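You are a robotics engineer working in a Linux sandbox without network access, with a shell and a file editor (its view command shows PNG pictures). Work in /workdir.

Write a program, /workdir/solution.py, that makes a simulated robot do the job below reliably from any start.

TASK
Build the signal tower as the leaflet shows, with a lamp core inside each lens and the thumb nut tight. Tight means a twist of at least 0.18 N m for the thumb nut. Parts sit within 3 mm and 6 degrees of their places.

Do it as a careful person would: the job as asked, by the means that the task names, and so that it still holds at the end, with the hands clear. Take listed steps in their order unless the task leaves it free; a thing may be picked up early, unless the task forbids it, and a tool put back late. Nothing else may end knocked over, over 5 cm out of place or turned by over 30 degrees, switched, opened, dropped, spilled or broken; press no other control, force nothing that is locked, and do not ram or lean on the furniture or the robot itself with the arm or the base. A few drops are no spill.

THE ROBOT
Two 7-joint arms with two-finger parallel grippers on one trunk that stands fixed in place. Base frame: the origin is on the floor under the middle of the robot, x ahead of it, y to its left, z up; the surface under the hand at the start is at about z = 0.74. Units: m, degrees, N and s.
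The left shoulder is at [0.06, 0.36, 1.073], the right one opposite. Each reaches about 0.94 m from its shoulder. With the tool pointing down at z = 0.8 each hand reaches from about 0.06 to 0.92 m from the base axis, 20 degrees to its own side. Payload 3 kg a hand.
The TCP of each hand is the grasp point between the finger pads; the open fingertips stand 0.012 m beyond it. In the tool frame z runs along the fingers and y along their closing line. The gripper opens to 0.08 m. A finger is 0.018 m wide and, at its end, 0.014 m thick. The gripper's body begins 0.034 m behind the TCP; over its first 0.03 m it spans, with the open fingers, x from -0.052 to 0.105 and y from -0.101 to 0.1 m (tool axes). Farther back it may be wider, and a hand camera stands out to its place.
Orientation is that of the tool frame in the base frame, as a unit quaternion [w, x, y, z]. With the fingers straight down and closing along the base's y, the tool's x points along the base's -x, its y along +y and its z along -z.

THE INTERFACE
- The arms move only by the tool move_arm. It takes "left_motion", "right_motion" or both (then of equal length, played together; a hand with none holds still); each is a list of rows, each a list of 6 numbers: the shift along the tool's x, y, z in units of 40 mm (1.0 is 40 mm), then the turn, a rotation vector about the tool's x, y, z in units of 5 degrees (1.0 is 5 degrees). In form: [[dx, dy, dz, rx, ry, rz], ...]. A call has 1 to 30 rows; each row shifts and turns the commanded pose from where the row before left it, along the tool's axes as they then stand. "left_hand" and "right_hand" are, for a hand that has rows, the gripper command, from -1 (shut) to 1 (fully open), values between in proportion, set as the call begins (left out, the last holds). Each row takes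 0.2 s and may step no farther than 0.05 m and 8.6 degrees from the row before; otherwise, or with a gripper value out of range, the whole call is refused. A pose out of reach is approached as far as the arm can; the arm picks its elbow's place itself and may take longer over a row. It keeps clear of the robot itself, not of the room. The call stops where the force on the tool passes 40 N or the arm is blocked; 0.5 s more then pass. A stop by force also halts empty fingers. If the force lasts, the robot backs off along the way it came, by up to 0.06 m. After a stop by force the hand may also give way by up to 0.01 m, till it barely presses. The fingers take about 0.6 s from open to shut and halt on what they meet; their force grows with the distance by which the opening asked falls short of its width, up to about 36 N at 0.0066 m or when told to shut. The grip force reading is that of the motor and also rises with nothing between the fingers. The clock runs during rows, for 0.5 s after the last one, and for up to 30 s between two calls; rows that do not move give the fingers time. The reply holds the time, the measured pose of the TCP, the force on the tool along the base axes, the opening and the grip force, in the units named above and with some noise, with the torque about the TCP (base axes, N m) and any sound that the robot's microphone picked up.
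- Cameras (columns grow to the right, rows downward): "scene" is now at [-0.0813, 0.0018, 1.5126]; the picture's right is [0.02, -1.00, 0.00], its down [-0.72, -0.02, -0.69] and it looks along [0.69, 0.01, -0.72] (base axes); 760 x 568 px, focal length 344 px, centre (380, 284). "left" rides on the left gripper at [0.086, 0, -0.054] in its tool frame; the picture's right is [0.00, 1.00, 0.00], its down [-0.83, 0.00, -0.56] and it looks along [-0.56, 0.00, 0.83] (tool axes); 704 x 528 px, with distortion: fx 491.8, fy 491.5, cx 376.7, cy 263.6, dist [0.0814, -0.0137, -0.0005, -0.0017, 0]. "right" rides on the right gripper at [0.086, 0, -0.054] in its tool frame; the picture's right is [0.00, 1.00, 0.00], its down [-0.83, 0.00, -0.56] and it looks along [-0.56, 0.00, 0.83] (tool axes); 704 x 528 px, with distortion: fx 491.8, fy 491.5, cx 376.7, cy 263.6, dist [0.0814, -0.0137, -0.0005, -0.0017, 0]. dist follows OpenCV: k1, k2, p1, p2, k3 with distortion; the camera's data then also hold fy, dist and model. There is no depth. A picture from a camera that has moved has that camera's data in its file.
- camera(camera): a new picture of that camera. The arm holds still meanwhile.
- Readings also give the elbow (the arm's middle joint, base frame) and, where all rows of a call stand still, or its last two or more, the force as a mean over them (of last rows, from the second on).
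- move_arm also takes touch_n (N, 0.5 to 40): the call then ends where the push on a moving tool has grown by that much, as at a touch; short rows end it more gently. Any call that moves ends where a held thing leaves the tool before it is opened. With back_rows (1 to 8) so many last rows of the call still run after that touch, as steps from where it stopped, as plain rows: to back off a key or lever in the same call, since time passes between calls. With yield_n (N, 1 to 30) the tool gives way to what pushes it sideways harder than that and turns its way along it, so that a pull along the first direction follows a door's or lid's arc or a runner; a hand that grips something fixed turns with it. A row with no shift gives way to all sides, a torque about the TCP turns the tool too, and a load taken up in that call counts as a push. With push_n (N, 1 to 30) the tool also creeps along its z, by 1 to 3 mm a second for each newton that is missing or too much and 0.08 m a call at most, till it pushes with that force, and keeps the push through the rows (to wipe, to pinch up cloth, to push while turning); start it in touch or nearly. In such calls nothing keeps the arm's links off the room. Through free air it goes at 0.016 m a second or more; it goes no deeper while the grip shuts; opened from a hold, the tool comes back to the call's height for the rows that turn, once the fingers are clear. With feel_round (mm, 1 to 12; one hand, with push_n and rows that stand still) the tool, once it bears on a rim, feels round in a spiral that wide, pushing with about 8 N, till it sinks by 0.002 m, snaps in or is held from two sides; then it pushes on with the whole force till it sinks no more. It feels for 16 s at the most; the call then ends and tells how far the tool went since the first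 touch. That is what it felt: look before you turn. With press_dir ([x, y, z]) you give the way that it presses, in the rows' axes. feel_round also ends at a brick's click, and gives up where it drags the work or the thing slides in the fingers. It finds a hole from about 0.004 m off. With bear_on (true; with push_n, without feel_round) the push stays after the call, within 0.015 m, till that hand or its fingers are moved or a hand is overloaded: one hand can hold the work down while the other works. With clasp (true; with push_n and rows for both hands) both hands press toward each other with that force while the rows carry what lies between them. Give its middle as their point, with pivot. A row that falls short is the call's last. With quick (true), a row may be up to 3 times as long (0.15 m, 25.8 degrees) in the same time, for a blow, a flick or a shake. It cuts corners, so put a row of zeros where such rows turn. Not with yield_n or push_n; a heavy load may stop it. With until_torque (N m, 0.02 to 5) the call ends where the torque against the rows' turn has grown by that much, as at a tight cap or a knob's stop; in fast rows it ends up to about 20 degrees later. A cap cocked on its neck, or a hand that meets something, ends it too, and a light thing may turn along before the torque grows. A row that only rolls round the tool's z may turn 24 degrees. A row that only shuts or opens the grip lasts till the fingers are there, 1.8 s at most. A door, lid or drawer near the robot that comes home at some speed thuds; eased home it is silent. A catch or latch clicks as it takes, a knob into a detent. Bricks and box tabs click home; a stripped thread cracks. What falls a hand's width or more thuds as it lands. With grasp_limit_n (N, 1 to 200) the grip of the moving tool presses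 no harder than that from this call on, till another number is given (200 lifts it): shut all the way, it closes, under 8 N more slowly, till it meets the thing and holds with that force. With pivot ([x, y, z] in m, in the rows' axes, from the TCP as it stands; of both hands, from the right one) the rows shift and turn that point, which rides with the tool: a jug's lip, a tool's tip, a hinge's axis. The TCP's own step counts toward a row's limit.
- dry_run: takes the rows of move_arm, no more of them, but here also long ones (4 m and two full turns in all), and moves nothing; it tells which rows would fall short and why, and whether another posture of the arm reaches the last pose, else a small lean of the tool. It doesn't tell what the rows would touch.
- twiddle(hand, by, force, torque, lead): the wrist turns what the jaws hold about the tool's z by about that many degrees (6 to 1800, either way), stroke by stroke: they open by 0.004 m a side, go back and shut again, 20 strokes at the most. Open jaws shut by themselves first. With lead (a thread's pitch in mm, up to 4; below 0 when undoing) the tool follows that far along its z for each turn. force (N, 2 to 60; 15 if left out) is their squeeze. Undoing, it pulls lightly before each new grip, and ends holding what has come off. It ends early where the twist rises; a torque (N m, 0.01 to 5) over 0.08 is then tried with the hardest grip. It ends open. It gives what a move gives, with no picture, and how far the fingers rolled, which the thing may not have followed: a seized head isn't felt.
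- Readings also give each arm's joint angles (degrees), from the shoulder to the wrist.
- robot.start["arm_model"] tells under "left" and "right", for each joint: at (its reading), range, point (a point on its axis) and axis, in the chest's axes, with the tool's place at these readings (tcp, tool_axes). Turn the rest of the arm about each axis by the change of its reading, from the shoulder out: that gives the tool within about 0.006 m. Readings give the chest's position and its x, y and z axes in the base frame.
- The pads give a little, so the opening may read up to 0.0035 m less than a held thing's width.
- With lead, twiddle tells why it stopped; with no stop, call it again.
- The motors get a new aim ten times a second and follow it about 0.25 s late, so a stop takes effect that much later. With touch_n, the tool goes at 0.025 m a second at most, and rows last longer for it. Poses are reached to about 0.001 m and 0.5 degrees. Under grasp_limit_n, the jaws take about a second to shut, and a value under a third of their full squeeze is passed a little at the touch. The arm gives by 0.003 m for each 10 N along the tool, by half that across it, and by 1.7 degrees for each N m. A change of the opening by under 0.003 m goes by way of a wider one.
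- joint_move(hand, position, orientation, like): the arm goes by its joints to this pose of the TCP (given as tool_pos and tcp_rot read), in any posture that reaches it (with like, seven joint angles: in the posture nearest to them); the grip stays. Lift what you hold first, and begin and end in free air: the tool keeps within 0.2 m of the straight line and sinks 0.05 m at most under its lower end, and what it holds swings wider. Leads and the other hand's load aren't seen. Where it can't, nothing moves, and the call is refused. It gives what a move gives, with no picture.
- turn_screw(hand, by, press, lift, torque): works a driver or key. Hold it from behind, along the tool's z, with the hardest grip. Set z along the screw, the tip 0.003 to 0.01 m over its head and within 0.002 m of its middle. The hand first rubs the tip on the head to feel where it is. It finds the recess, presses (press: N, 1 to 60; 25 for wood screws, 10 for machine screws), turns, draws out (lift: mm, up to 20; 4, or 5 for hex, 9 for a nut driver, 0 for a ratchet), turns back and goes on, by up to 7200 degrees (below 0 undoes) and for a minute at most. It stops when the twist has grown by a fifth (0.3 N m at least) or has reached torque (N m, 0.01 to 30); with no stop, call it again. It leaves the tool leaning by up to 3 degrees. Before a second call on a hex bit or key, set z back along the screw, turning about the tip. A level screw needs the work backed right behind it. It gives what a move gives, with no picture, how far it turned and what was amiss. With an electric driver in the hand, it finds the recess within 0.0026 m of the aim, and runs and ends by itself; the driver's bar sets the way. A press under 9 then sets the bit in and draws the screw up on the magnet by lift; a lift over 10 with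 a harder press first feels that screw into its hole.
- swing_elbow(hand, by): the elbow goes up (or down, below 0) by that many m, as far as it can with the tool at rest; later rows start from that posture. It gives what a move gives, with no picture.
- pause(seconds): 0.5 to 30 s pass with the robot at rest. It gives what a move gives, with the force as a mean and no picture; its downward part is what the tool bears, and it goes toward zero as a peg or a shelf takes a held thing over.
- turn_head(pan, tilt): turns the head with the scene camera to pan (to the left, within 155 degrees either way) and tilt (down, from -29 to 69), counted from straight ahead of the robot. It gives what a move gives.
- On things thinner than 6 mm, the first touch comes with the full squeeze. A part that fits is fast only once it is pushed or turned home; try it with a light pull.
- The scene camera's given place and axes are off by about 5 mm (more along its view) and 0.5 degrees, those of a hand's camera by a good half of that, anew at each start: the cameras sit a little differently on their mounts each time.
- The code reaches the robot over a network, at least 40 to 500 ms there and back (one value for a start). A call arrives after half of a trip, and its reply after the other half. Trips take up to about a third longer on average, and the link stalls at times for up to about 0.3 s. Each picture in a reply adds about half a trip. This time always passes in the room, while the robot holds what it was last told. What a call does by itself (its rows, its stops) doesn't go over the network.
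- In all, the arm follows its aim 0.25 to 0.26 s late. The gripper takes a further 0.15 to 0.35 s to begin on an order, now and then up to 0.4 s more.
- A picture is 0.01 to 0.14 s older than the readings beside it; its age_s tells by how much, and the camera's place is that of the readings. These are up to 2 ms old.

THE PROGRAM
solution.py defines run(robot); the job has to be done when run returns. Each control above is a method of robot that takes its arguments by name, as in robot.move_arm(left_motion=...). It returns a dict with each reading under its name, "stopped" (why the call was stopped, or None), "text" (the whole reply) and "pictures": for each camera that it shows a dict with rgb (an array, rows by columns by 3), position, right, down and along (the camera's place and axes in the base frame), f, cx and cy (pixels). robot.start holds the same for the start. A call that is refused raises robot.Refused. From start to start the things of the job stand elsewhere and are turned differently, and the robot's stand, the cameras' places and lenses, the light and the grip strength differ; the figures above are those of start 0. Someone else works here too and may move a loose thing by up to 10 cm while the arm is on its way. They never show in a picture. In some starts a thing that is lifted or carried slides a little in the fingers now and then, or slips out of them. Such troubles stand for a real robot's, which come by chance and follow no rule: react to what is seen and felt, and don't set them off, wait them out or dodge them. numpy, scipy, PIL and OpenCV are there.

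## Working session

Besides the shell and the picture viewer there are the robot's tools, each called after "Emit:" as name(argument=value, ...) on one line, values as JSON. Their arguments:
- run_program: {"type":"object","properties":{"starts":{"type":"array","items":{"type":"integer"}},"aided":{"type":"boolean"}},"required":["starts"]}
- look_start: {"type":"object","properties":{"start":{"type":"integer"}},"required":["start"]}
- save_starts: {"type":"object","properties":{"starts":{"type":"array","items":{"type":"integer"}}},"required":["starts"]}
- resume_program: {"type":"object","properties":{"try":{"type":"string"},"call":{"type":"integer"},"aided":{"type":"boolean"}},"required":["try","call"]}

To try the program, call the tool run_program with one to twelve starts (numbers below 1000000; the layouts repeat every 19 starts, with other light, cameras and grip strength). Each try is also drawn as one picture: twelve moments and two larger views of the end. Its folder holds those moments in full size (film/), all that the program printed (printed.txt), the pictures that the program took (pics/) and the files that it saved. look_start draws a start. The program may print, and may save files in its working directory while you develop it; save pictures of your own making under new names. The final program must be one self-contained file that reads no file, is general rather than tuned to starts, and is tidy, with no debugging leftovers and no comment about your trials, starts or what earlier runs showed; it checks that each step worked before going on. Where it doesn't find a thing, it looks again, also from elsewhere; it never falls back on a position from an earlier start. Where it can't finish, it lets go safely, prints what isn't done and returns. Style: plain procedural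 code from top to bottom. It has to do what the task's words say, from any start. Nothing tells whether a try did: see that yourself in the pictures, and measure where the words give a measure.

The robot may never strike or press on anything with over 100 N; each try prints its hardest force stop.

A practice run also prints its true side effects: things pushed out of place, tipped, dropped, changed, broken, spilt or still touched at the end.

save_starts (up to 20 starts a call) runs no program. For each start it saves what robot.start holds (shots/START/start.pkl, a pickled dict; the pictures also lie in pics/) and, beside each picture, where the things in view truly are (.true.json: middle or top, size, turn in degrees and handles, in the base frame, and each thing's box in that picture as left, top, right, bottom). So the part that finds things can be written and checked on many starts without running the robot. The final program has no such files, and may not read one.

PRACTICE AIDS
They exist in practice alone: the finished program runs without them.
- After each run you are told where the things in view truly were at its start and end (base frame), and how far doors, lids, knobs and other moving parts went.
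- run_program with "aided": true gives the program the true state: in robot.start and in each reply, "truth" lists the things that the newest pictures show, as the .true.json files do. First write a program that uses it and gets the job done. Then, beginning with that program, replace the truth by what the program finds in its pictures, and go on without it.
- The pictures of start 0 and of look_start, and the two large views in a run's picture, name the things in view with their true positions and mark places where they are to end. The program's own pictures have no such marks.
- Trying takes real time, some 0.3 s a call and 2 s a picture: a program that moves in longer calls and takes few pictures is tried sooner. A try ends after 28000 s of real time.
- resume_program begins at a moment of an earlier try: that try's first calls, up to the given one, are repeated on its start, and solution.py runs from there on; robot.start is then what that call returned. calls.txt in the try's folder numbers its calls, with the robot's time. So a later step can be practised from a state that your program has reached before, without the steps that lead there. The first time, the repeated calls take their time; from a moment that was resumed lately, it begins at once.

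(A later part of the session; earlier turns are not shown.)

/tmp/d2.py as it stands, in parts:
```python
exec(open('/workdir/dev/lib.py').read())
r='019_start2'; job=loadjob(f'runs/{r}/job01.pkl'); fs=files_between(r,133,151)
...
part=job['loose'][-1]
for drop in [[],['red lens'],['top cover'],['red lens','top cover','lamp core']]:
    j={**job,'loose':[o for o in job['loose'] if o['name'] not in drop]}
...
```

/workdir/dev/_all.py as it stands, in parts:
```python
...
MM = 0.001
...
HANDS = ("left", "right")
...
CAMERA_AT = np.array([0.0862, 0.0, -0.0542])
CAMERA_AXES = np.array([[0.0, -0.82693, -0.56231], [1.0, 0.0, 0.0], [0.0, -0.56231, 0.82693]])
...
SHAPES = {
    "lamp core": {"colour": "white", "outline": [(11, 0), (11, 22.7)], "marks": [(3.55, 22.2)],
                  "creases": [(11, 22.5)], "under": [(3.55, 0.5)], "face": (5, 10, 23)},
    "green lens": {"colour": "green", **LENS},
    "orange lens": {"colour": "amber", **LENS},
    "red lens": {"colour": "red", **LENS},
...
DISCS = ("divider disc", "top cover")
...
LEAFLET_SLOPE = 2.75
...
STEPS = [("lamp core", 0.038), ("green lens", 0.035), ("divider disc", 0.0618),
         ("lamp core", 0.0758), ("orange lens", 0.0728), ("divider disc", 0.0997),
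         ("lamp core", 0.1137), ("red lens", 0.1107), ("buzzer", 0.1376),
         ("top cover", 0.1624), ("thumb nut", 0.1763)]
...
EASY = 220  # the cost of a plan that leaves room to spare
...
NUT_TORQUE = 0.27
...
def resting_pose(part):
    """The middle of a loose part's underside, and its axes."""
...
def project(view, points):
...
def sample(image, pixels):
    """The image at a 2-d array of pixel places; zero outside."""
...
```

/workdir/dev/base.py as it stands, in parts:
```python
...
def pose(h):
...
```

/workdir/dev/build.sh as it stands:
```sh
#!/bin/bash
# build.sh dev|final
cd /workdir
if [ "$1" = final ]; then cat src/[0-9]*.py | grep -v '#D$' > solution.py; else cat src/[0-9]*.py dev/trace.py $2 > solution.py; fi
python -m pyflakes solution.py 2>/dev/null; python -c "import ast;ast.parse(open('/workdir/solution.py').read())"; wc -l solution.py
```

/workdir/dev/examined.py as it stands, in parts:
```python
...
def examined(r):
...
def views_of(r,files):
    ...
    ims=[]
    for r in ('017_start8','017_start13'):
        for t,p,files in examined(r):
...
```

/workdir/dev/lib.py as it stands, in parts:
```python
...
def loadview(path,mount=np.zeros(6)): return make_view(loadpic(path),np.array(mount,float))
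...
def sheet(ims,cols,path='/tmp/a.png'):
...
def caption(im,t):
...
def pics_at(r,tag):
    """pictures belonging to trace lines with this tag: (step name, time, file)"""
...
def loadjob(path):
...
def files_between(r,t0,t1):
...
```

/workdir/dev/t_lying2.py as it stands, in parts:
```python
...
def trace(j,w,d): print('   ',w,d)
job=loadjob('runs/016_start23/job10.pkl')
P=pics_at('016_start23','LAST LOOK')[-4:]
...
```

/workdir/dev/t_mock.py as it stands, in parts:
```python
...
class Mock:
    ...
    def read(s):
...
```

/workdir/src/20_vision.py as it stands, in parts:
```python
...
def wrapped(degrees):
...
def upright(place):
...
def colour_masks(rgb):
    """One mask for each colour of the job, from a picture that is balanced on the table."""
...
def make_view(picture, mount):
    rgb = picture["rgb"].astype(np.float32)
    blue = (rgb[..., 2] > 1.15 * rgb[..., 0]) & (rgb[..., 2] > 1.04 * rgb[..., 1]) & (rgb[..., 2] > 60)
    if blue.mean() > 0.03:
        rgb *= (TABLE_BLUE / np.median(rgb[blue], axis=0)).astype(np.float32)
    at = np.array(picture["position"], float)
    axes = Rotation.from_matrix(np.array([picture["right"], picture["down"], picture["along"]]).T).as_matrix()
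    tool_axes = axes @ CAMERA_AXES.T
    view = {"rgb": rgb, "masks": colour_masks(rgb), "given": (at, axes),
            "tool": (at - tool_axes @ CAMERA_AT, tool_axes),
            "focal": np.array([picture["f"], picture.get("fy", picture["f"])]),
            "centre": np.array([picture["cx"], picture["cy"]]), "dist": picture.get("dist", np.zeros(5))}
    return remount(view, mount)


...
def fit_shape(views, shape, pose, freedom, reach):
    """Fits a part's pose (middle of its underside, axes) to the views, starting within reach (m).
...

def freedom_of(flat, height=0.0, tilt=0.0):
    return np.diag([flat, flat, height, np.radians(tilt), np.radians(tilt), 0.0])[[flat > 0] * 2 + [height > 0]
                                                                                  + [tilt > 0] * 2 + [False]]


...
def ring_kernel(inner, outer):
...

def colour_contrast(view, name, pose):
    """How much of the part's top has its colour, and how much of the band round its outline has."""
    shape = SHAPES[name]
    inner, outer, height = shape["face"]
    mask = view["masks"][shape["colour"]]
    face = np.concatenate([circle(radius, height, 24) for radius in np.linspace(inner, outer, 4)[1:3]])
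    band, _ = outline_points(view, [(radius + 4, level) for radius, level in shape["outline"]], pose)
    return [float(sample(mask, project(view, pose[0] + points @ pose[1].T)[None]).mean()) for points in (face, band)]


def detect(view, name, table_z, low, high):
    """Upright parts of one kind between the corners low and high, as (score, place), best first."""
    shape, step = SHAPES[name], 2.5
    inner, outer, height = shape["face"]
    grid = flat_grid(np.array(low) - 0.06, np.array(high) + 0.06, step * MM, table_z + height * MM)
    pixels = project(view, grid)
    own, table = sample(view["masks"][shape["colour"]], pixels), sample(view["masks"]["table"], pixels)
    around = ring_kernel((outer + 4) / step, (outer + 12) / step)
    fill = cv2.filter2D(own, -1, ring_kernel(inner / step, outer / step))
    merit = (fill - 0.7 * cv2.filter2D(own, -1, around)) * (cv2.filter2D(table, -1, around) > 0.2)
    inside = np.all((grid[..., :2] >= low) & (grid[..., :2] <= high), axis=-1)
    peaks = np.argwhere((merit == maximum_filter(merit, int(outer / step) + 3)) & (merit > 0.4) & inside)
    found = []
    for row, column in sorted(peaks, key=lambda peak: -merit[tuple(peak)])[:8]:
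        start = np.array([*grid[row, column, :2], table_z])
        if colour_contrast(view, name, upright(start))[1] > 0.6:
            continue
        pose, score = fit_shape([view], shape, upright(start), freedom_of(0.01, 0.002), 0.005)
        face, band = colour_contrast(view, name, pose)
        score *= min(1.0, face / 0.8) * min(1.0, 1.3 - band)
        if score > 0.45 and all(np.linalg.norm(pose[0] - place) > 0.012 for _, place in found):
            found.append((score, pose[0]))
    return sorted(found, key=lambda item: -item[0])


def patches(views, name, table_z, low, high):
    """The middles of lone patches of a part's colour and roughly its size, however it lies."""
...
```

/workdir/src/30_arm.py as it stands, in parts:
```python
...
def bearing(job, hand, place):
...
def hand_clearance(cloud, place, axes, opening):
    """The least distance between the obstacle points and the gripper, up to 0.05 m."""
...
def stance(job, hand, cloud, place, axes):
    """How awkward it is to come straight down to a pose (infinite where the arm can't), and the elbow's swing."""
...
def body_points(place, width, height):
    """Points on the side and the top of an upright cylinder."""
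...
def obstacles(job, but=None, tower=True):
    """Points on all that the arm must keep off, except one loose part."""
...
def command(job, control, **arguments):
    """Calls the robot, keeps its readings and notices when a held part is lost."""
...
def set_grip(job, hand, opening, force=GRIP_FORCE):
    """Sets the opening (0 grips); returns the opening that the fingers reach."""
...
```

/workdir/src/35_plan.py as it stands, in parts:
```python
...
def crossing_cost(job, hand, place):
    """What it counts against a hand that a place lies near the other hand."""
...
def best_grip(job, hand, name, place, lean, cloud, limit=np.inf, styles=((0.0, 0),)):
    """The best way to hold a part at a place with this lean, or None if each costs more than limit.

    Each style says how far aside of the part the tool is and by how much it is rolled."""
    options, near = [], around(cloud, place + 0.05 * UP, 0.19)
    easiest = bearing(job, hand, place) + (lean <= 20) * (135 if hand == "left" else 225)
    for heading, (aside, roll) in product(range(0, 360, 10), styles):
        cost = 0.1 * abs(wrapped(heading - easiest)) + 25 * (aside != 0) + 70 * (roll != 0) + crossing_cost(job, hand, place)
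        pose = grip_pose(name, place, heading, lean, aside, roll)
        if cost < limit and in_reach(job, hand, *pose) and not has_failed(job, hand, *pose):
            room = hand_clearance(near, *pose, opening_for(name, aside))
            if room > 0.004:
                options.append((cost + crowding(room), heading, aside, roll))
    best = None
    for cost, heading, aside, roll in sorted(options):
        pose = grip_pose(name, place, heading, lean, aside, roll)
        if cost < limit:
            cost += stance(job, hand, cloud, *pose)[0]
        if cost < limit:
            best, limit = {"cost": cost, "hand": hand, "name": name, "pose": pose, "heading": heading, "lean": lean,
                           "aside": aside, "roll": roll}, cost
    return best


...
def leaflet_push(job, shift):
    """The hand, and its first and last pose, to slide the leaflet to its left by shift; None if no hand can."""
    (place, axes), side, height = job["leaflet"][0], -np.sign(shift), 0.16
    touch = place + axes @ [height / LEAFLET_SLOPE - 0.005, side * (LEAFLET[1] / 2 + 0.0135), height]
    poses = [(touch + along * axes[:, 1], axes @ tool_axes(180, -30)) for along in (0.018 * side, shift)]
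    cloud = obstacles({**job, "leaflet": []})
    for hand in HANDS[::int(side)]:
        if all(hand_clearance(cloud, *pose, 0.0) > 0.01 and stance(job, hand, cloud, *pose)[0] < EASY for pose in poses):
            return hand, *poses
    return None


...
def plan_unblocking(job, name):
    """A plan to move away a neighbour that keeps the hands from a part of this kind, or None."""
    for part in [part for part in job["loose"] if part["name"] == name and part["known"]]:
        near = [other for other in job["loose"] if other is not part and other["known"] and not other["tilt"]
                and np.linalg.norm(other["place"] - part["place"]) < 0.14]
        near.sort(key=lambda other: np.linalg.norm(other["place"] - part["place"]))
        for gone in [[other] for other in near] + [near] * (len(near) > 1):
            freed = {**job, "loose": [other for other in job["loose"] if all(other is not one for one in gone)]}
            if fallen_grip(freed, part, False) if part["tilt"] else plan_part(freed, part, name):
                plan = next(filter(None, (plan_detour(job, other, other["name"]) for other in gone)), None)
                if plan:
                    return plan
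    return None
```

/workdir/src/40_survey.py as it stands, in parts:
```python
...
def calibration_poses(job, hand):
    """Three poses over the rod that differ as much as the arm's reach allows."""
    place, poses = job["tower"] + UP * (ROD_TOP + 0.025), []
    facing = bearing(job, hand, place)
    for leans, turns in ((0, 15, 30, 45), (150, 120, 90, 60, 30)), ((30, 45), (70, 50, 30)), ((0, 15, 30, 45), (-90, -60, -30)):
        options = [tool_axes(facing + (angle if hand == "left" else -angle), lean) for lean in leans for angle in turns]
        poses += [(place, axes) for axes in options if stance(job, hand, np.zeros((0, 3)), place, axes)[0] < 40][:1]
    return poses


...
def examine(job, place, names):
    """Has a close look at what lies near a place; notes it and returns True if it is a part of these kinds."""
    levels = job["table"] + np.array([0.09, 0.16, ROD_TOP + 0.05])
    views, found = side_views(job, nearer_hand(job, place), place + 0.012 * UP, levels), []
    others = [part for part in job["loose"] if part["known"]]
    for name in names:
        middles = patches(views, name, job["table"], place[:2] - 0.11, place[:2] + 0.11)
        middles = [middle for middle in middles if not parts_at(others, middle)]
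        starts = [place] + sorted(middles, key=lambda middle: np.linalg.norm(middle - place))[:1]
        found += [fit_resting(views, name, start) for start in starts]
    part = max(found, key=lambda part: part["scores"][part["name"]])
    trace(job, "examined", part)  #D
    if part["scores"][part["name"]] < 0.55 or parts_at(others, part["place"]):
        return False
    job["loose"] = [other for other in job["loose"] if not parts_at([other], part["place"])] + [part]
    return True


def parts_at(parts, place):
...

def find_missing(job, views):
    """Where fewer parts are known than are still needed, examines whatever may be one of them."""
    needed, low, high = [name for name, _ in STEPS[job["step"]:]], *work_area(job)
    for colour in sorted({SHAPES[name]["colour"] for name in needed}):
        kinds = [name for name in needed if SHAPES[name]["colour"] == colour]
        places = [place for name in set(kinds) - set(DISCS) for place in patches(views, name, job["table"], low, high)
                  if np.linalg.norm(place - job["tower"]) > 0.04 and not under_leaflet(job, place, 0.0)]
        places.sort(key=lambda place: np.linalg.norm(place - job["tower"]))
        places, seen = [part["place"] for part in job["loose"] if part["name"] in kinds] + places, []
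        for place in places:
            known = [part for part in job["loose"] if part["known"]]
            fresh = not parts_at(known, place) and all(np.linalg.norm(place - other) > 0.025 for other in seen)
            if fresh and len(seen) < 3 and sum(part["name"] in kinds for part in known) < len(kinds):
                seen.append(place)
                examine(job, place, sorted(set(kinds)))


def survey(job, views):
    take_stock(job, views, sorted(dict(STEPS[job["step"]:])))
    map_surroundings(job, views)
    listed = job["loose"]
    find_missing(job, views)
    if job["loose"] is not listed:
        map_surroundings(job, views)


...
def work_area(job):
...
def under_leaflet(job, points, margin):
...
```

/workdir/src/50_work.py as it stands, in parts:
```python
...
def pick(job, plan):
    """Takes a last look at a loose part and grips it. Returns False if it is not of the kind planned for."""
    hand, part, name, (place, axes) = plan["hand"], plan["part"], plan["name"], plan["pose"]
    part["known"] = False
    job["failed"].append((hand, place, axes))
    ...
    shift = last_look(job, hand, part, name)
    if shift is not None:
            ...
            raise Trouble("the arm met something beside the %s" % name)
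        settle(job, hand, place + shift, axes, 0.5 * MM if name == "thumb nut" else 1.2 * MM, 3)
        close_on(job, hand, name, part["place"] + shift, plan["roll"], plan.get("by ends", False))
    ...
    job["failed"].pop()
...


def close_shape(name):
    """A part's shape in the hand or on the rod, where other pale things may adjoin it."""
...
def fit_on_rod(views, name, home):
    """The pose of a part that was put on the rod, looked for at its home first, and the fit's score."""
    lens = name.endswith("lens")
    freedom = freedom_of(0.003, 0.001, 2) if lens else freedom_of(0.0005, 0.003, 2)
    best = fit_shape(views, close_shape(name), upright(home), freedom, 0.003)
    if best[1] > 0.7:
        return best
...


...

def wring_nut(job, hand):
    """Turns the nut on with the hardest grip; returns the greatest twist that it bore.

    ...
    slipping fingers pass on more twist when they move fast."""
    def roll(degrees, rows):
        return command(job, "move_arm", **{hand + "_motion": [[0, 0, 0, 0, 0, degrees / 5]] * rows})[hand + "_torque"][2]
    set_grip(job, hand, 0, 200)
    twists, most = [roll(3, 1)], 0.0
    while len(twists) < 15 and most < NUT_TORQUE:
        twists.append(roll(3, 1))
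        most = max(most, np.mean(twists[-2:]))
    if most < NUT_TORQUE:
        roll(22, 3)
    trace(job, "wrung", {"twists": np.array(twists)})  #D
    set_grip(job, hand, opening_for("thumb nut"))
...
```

View /tmp/a.png

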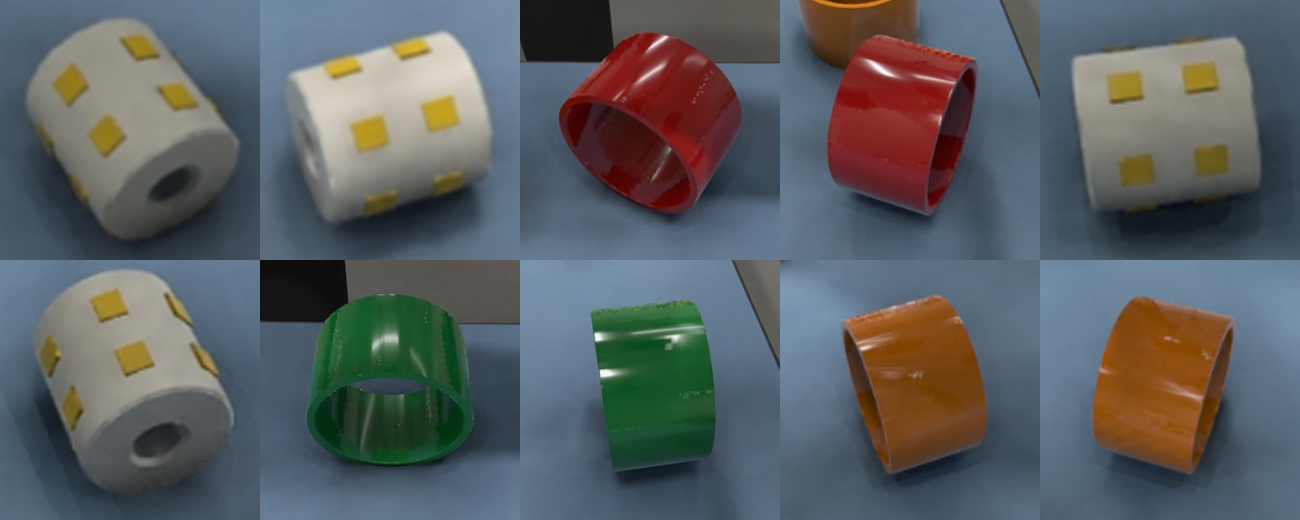

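```bash
cd /workdir && cat > /tmp/v5.py <<'EOF'
__name__='x'
exec(open('/workdir/dev/examined.py').read())
ims=[]
def rect(v,pose,level):
    g=np.stack(np.meshgrid(np.linspace(-13,13,200),np.linspace(-13,13,200)),-1); pts=np.concatenate([g,np.full((200,200,1),level)],-1)*MM
    return np.clip(sample(v['rgb'],project(v,pose[0]+pts@pose[1].T))*1.3,0,255).astype(np.uint8)[:,:,::-1].copy()
for r in ('017_start0','017_start1'):
    for t,p,files in examined(r):
        if p['name']=='lamp core' and p['place'][0]<0.85:
            vs=views_of(r,files); pose=resting_pose(p)
            if p['tilt']==90: p['heading']+=180; pose=resting_pose(p)   # true top is away from the release heading
            for v in vs:
                d=v['at']-pose[0]; c=d@pose[1][:,2]/np.linalg.norm(d)
                if abs(c)>0.35: ims.append(caption(rect(v,pose,22.7 if c>0 else 0),'%s t%d\n%s c=%.2f'%(r[4:],t,('top' if c>0 else 'bottom') if p['tilt'] else 'after righting',c)))
job=loadjob('runs/019_start7/job00.pkl')
for step,t,f in pics_at('019_start7','LAST LOOK')[:0]: pass
sheet(ims,6)
EOF
python3 /tmp/v5.py
```

```text
Traceback (most recent call last):
  File "/tmp/v5.py", line 16, in <module>
    for step,t,f in pics_at('019_start7','LAST LOOK')[:0]: pass
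                    ~~~~~~~^^^^^^^^^^^^^^^^^^^^^^^^^^
  File "<string>", line 50, in pics_at
UnboundLocalError: cannot access local variable 'step' where it is not associated with a value
```

View /tmp/a.png

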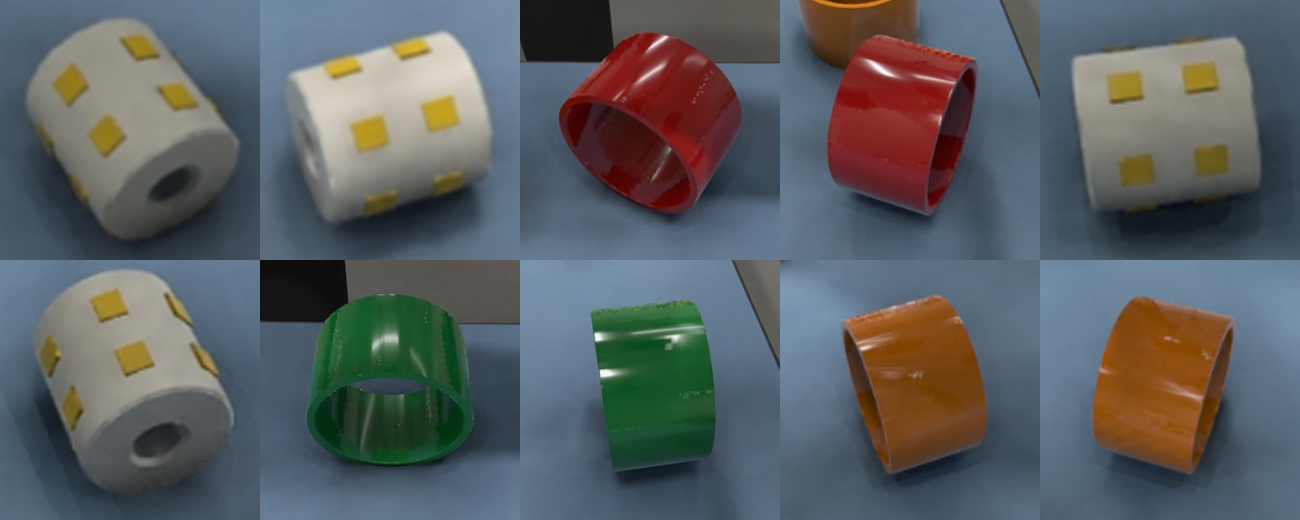

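```bash
cd /workdir && sed -i '/pics_at/d; /job=loadjob/d' /tmp/v5.py && sed -i "s/^    out=\[\]$/    out=[]; step=None/" dev/lib.py && python3 /tmp/v5.py
```

```text
(no output)
```

View /tmp/a.png

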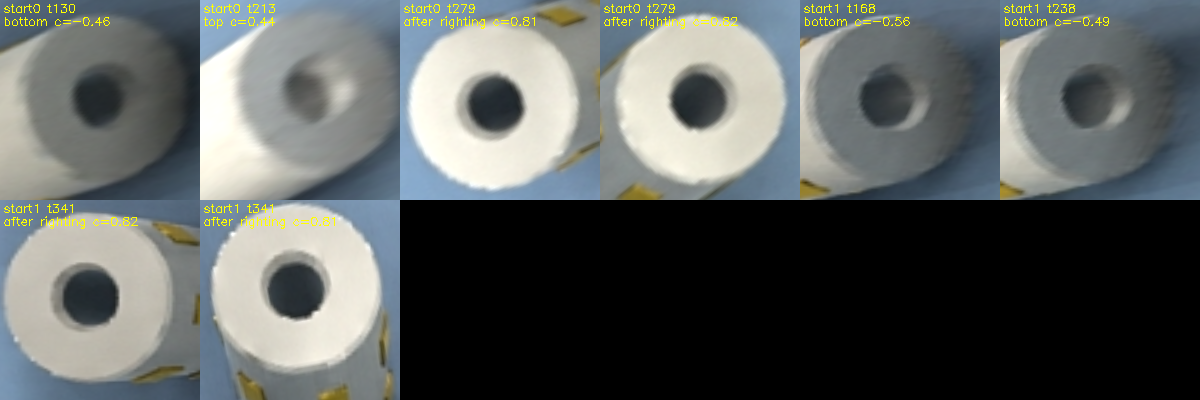

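```bash
cd /workdir && grep -n '.\{121,\}' src/*.py | grep -v '#D$' | cut -c1-220; dev/build.sh final; python3 - <<'EOF'
import ast,re
src=open('/workdir/solution.py').read(); t=ast.parse(src)
names=[n.name for n in t.body if isinstance(n,(ast.FunctionDef,ast.ClassDef))]+[x.id for n in t.body if isinstance(n,ast.Assign) for x in n.targets]
for n in names:
    if len(re.findall(r'\b'+n+r'\b',src))<2: print('unused',n)
for f in t.body:
    if isinstance(f,ast.FunctionDef):
        loads={x.id for x in ast.walk(f) if isinstance(x,ast.Name) and isinstance(x.ctx,ast.Load)}
        stores={x.id for x in ast.walk(f) if isinstance(x,ast.Name) and isinstance(x.ctx,ast.Store)}|{a.arg for a in f.args.args}
        u=stores-loads-{'_'}
        if u: print(f.name,u)
        sh=stores&set(names)
        if sh: print('shadow',f.name,sh)
EOF
grep -n '"base"\|"under": \[\]' src/*.py | head
```

```text
src/30_arm.py:169:    grid = np.stack(np.meshgrid(np.arange(0, depth, 0.006), [-width / 2, width / 2], np.arange(0.004, height, 0.006)), -1)
src/35_plan.py:45:        cost = 0.1 * abs(wrapped(heading - easiest)) + 25 * (aside != 0) + 70 * (roll != 0) + crossing_cost(job, hand, place)
src/35_plan.py:147:        if all(hand_clearance(cloud, *pose, 0.0) > 0.01 and stance(job, hand, cloud, *pose)[0] < EASY for pose in poses):
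src/35_plan.py:160:        if abs(along) > 0.12 and abs(shift) > 0.02 and not blocked and leaflet_push(job, shift) and leaflet_push(slid, -shift):
src/40_survey.py:76:    for leans, turns in ((0, 15, 30, 45), (150, 120, 90, 60, 30)), ((30, 45), (70, 50, 30)), ((0, 15, 30, 45), (-90, -60, -30)):
src/50_work.py:76:        fits = [fit_shape([view], shape, guess, ways * np.array([[4], [1], [4], [150]]) * MM, 0.003) for guess in guesses]
src/50_work.py:244:    pose, _ = max((fit_shape(views, close_shape(name), start, freedom, 0.003) for start in starts), key=lambda fit: fit[1])
src/50_work.py:270:    shares = [sample(view["masks"][SHAPES[name]["colour"]], project(view, body_points(home, width, height))[None]).mean()
src/50_work.py:323:        return command(job, "move_arm", **{hand + "_motion": [[0, 0, 0, 0, 0, degrees / 5]] * rows})[hand + "_torque"][2]
src/90_run.py:18:        set_grip(job, hand, max(0.02, job["now"][hand + "_finger_gap"]) + 0.018 * (job["now"][hand + "_grasp_force"] > 4))
1711 solution.py
shadow make_view {'tool_axes'}
shadow detect {'around'}
src/10_head.py:41:    "base": {"colour": "black", "outline": [(44.85, 0), (44.85, 5), (43.9, 6), (25, 35.5)], "marks": [],
src/10_head.py:42:             "creases": [], "under": [], "face": (8, 43, 7)},
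src/40_survey.py:32:    sightings = [("base", score, place) for view in views
src/40_survey.py:33:                 for score, place in detect(view, "base", job["table"], (0.4, -0.5), (0.95, 0.6)) if score > 0.7]
src/40_survey.py:36:    place = max(cluster(sightings, 0.02), key=lambda group: sum(group[1]["base"]))[0]
src/40_survey.py:43:    found = [match(view, pose, *outline_points(view, SHAPES["base"]["outline"], pose, 96), reach, "black")]
```

```bash
cd /workdir && grep "STOCK" runs/017_start2/printed.txt runs/017_start8/printed.txt | awk '$2>180' | cut -c1-200; python3 - <<'EOF'
def edit(path, pairs):
    s=open(path).read()
    for a,b in pairs:
        assert s.count(a)==1,(path,a,s.count(a))
        s=s.replace(a,b)
    open(path,'w').write(s)
edit('src/20_vision.py',[
('''    tool_axes = axes @ CAMERA_AXES.T
    view = {"rgb": rgb, "masks": colour_masks(rgb), "given": (at, axes),
            "tool": (at - tool_axes @ CAMERA_AT, tool_axes),
''','''    tool = axes @ CAMERA_AXES.T
    view = {"rgb": rgb, "masks": colour_masks(rgb), "given": (at, axes), "tool": (at - tool @ CAMERA_AT, tool),
'''),
('''    around = ring_kernel((outer + 4) / step, (outer + 12) / step)''','''    beside = ring_kernel((outer + 4) / step, (outer + 12) / step)'''),
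('''cv2.filter2D(own, -1, around)) * (cv2.filter2D(table, -1, around) > 0.2)''','''cv2.filter2D(own, -1, beside)) * (cv2.filter2D(table, -1, beside) > 0.2)'''),
('''def freedom_of(flat, height=0.0, tilt=0.0):
    return np.diag([flat, flat, height, np.radians(tilt), np.radians(tilt), 0.0])[[flat > 0] * 2 + [height > 0]
                                                                                  + [tilt > 0] * 2 + [False]]
''','''def best_fit(views, shape, starts, freedom):
    """The best of the fits from several starting poses."""
    return max((fit_shape(views, shape, start, freedom, 0.003) for start in starts), key=lambda fit: fit[1])


def freedom_of(flat, height, tilt=0.0):
    """The freedom to shift sideways, to rise and to tip."""
    return np.diag([flat, flat, height, np.radians(tilt), np.radians(tilt), 0.0])[:5 if tilt else 3]
'''),
('''def colour_contrast(view, name, pose):''','''def colour_share(view, name, points):
    """The share of the points that the view shows in this part's colour."""
    return float(sample(view["masks"][SHAPES[name]["colour"]], project(view, points)[None]).mean())


def colour_contrast(view, name, pose):'''),
('''    mask = view["masks"][shape["colour"]]
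    face =''','''    face ='''),
('''    return [float(sample(mask, project(view, pose[0] + points @ pose[1].T)[None]).mean()) for points in (face, band)]''',
 '''    return [colour_share(view, name, pose[0] + points @ pose[1].T) for points in (face, band)]'''),
])
edit('src/30_arm.py',[
('''    grid = np.stack(np.meshgrid(np.arange(0, depth, 0.006), [-width / 2, width / 2], np.arange(0.004, height, 0.006)), -1)
    along, level = grid[..., 0], grid[..., 2]
    ends = grid[(level < LEAFLET_SLOPE * along) & ((along < height / LEAFLET_SLOPE) | (level < 0.005))]
''','''    along, end, level = np.meshgrid(np.arange(0, depth, 0.006), [-0.5, 0.5], np.arange(0.004, height, 0.006))
    wedge = (level < LEAFLET_SLOPE * along) & ((along < height / LEAFLET_SLOPE) | (level < 0.005))
    ends = np.stack([along, end * width, level], axis=-1)[wedge]
''')])
edit('src/35_plan.py',[
('''    for heading, (aside, roll) in product(range(0, 360, 10), styles):
        cost = 0.1 * abs(wrapped(heading - easiest)) + 25 * (aside != 0) + 70 * (roll != 0) + crossing_cost(job, hand, place)
''','''    across = crossing_cost(job, hand, place)
    for heading, (aside, roll) in product(range(0, 360, 10), styles):
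        cost = across + 0.1 * abs(wrapped(heading - easiest)) + 25 * (aside != 0) + 70 * (roll != 0)
'''),
('''    cloud = obstacles({**job, "leaflet": []})
    for hand in HANDS[::int(side)]:
        if all(hand_clearance(cloud, *pose, 0.0) > 0.01 and stance(job, hand, cloud, *pose)[0] < EASY for pose in poses):
''','''    cloud = obstacles({**job, "leaflet": []})
    room = min(hand_clearance(cloud, *pose, 0.0) for pose in poses)
    for hand in HANDS[::int(side)]:
        if room > 0.01 and all(stance(job, hand, cloud, *pose)[0] < EASY for pose in poses):
'''),
('''        if abs(along) > 0.12 and abs(shift) > 0.02 and not blocked and leaflet_push(job, shift) and leaflet_push(slid, -shift):
''','''        useful = abs(along) > 0.12 and abs(shift) > 0.02
        if useful and not blocked and leaflet_push(job, shift) and leaflet_push(slid, -shift):
''')])
s=open('src/40_survey.py').read()
old=s[s.index('def find_missing('):s.index('def survey(')]
edit('src/40_survey.py',[
('''    facing = bearing(job, hand, place)
    for leans, turns in ((0, 15, 30, 45), (150, 120, 90, 60, 30)), ((30, 45), (70, 50, 30)), ((0, 15, 30, 45), (-90, -60, -30)):
''','''    facing, any_lean = bearing(job, hand, place), (0, 15, 30, 45)
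    for leans, turns in (any_lean, (150, 120, 90, 60, 30)), ((30, 45), (70, 50, 30)), (any_lean, (-90, -60, -30)):
'''),
('''    others = [part for part in job["loose"] if part["known"]]
''','''    others = known_parts(job)
'''),
(old,'''def known_parts(job):
    return [part for part in job["loose"] if part["known"]]


def missing_kinds(job):
    """The kinds of which fewer parts are known than are still needed."""
    needed, known = [name for name, _ in STEPS[job["step"]:]], [part["name"] for part in known_parts(job)]
    return sorted(name for name in set(needed) if known.count(name) < needed.count(name))


def find_missing(job, views):
    """Examines whatever may be a missing part: doubtful sightings first, then patches of its colour."""
    for name in missing_kinds(job):
        kinds, seen = DISCS if name in DISCS else [name], []
        places = [place for place in patches(views, name, job["table"], *work_area(job))
                  if np.linalg.norm(place - job["tower"]) > 0.045 and not under_leaflet(job, place, 0.0)]
        places.sort(key=lambda place: np.linalg.norm(place - job["tower"]))
        for place in [part["place"] for part in job["loose"] if part["name"] in kinds] + places:
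            fresh = not parts_at(known_parts(job), place) and all(np.linalg.norm(place - at) > 0.025 for at in seen)
            if fresh and len(seen) < 3 and name in missing_kinds(job):
                seen.append(place)
                examine(job, place, kinds)


''')])
edit('src/50_work.py',[
('''        fits = [fit_shape([view], shape, guess, ways * np.array([[4], [1], [4], [150]]) * MM, 0.003) for guess in guesses]
        pose, score = max([(pose, score)] + [fit for fit in fits if fit[1] > score + 0.12], key=lambda fit: fit[1])
''','''        slid = best_fit([view], shape, guesses, ways * np.array([[4], [1], [4], [150]]) * MM)
        if slid[1] > score + 0.12:
            pose, score = slid
'''),
('''    pose, _ = max((fit_shape(views, close_shape(name), start, freedom, 0.003) for start in starts), key=lambda fit: fit[1])
    again = fit_shape(views, close_shape(name), pose, freedom, 0.003)
    return again if again[1] > best[1] + 0.08 else best
''','''    amiss = fit_shape(views, shape, best_fit(views, shape, starts, freedom)[0], freedom, 0.003)
    return amiss if amiss[1] > best[1] + 0.08 else best
'''),
('''    lens = name.endswith("lens")
    freedom = freedom_of(0.003, 0.001, 2) if lens else freedom_of(0.0005, 0.003, 2)
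    best = fit_shape(views, close_shape(name), upright(home), freedom, 0.003)
''','''    lens, shape = name.endswith("lens"), close_shape(name)
    freedom = freedom_of(0.003, 0.001, 2) if lens else freedom_of(0.0005, 0.003, 2)
    best = fit_shape(views, shape, upright(home), freedom, 0.003)
'''),
('''    shares = [sample(view["masks"][SHAPES[name]["colour"]], project(view, body_points(home, width, height))[None]).mean()
              for view in views]
''','''    shares = [colour_share(view, name, body_points(home, width, height)) for view in views]
'''),
('''    def roll(degrees, rows):
        return command(job, "move_arm", **{hand + "_motion": [[0, 0, 0, 0, 0, degrees / 5]] * rows})[hand + "_torque"][2]
    set_grip(job, hand, 0, 200)
    twists, most = [roll(3, 1)], 0.0
    while len(twists) < 15 and most < NUT_TORQUE:
        twists.append(roll(3, 1))
''','''    set_grip(job, hand, 0, 200)
    twists, most = [roll_tool(job, hand, 3)], 0.0
    while len(twists) < 15 and most < NUT_TORQUE:
        twists.append(roll_tool(job, hand, 3))
'''),
('''        roll(22, 3)
''','''        roll_tool(job, hand, 22, 3)
'''),
('''def wring_nut(job, hand):''','''def roll_tool(job, hand, degrees, rows=1):
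    """Turns the tool about its own axis by so much a row; returns the twist that it then bears."""
    reply = command(job, "move_arm", **{hand + "_motion": [[0, 0, 0, 0, 0, degrees / 5]] * rows})
    return reply[hand + "_torque"][2]


def wring_nut(job, hand):'''),
])
edit('src/90_run.py',[
('''        set_grip(job, hand, max(0.02, job["now"][hand + "_finger_gap"]) + 0.018 * (job["now"][hand + "_grasp_force"] > 4))
''','''        gripping = job["now"][hand + "_grasp_force"] > 4
        set_grip(job, hand, max(0.02, job["now"][hand + "_finger_gap"]) + 0.018 * gripping)
''')])
edit('src/35_plan.py',[
('''    for part in [part for part in job["loose"] if part["name"] == name and part["known"]]:
        near = [other for other in job["loose"] if other is not part and other["known"] and not other["tilt"]
''','''    for part in [part for part in known_parts(job) if part["name"] == name]:
        near = [other for other in known_parts(job) if other is not part and not other["tilt"]
''')])
EOF
grep -n '.\{121,\}' src/*.py | grep -v '#D$' | cut -c1-220; grep -n "freedom_of(" src/*.py | cut -c1-160
cat > /tmp/d4.py <<'EOF'
exec(open('/workdir/dev/lib.py').read())
for r,j,t0,t1 in [('017_start2','job00',180,205),('017_start8','job00',245,272),('019_start1','job05',583,605),('016_start23','job10',491,504)]:
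    job=loadjob(f'runs/{r}/{j}.pkl'); fs=files_between(r,t0,t1)[:4]
    vs=[loadview(f,job['mount']['left' if 'left' in f else 'right']) for f in fs]
    for name in ('top cover','lamp core','buzzer','thumb nut'):
        P=[p for p in patches(vs,name,job['table'],*work_area(job)) if np.linalg.norm(p-job['tower'])>0.045 and not under_leaflet(job,p,0.0) and not parts_at(job['loose'],p)]
        print(r,len(fs),name,[((p-job['tower'])[:2]*1000).round().astype(int).tolist() for p in P])
EOF
python3 /tmp/d4.py; python3 /tmp/d2.py | head -4
```

```text
runs/017_start2/printed.txt: 189.7 STOCK name=divider disc place=[0.508, -0.089, 0.739] seen={'top cover': [0.86, 0.77], 'divider disc': [0.84, 0.81]}
src/20_vision.py:227:def freedom_of(flat, height, tilt=0.0):
src/20_vision.py:277:        pose, score = fit_shape([view], shape, upright(start), freedom_of(0.01, 0.002), 0.005)
src/50_work.py:24:    fits = {kind: fit_shape([view], SHAPES[kind], start, freedom_of(0.005, 0.0007), 0.007)
src/50_work.py:235:    freedom = freedom_of(0.003, 0.001, 2) if lens else freedom_of(0.0005, 0.003, 2)
src/50_work.py:240:        freedom, shifts = freedom_of(0.004, 0.002, 6), np.concatenate([circle(4, 1, 6), circle(9, 1, 12)])
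017_start2 4 top cover [[-140, -66], [-24, 420], [36, 552], [146, -40]]
017_start2 4 lamp core [[-26, 498], [28, 554]]
017_start2 4 buzzer [[-150, -72], [-32, 496], [30, 552]]
017_start2 4 thumb nut []
017_start8 4 top cover [[-146, 40], [-16, 420], [138, 112], [218, -254]]
017_start8 4 lamp core [[10, 498]]
017_start8 4 buzzer [[-144, 38], [10, 496]]
017_start8 4 thumb nut []
019_start1 4 top cover [[-46, 430], [30, 392], [80, -34]]
019_start1 4 lamp core []
019_start1 4 buzzer [[-52, 524]]
019_start1 4 thumb nut [[60, 46], [106, -118]]
016_start23 4 top cover [[-22, 420]]
016_start23 4 lamp core [[-14, 498]]
016_start23 4 buzzer [[-204, -232], [-202, 120], [-20, 496]]
016_start23 4 thumb nut [[-126, -34], [42, 34]]
[ 0.0049 -0.0057  0.0006] 0.9052854938271606 12.149458892842961 1.6353342533111572
[np.float32(0.45016593), np.float32(0.53696984)]
[ 0.0043 -0.0057 -0.0004] 0.9583333333333334 11.75438122826921
[ 0.0067 -0.0068 -0.0018] 0.9124228395061729 11.86894231285403
```

```bash
cd /workdir; ls; wc -l src/*.py; cat dev/build.sh
```

```text
dev
pics
runs
shots
solution.py
src
start0
   72 src/10_head.py
  332 src/20_vision.py
  329 src/30_arm.py
  267 src/35_plan.py
  278 src/40_survey.py
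  357 src/50_work.py
  121 src/90_run.py
 1756 total
#!/bin/bash
# build.sh dev|final
cd /workdir
if [ "$1" = final ]; then cat src/[0-9]*.py | grep -v '#D$' > solution.py; else cat src/[0-9]*.py dev/trace.py $2 > solution.py; fi
python -m pyflakes solution.py 2>/dev/null; python -c "import ast;ast.parse(open('/workdir/solution.py').read())"; wc -l solution.py
```

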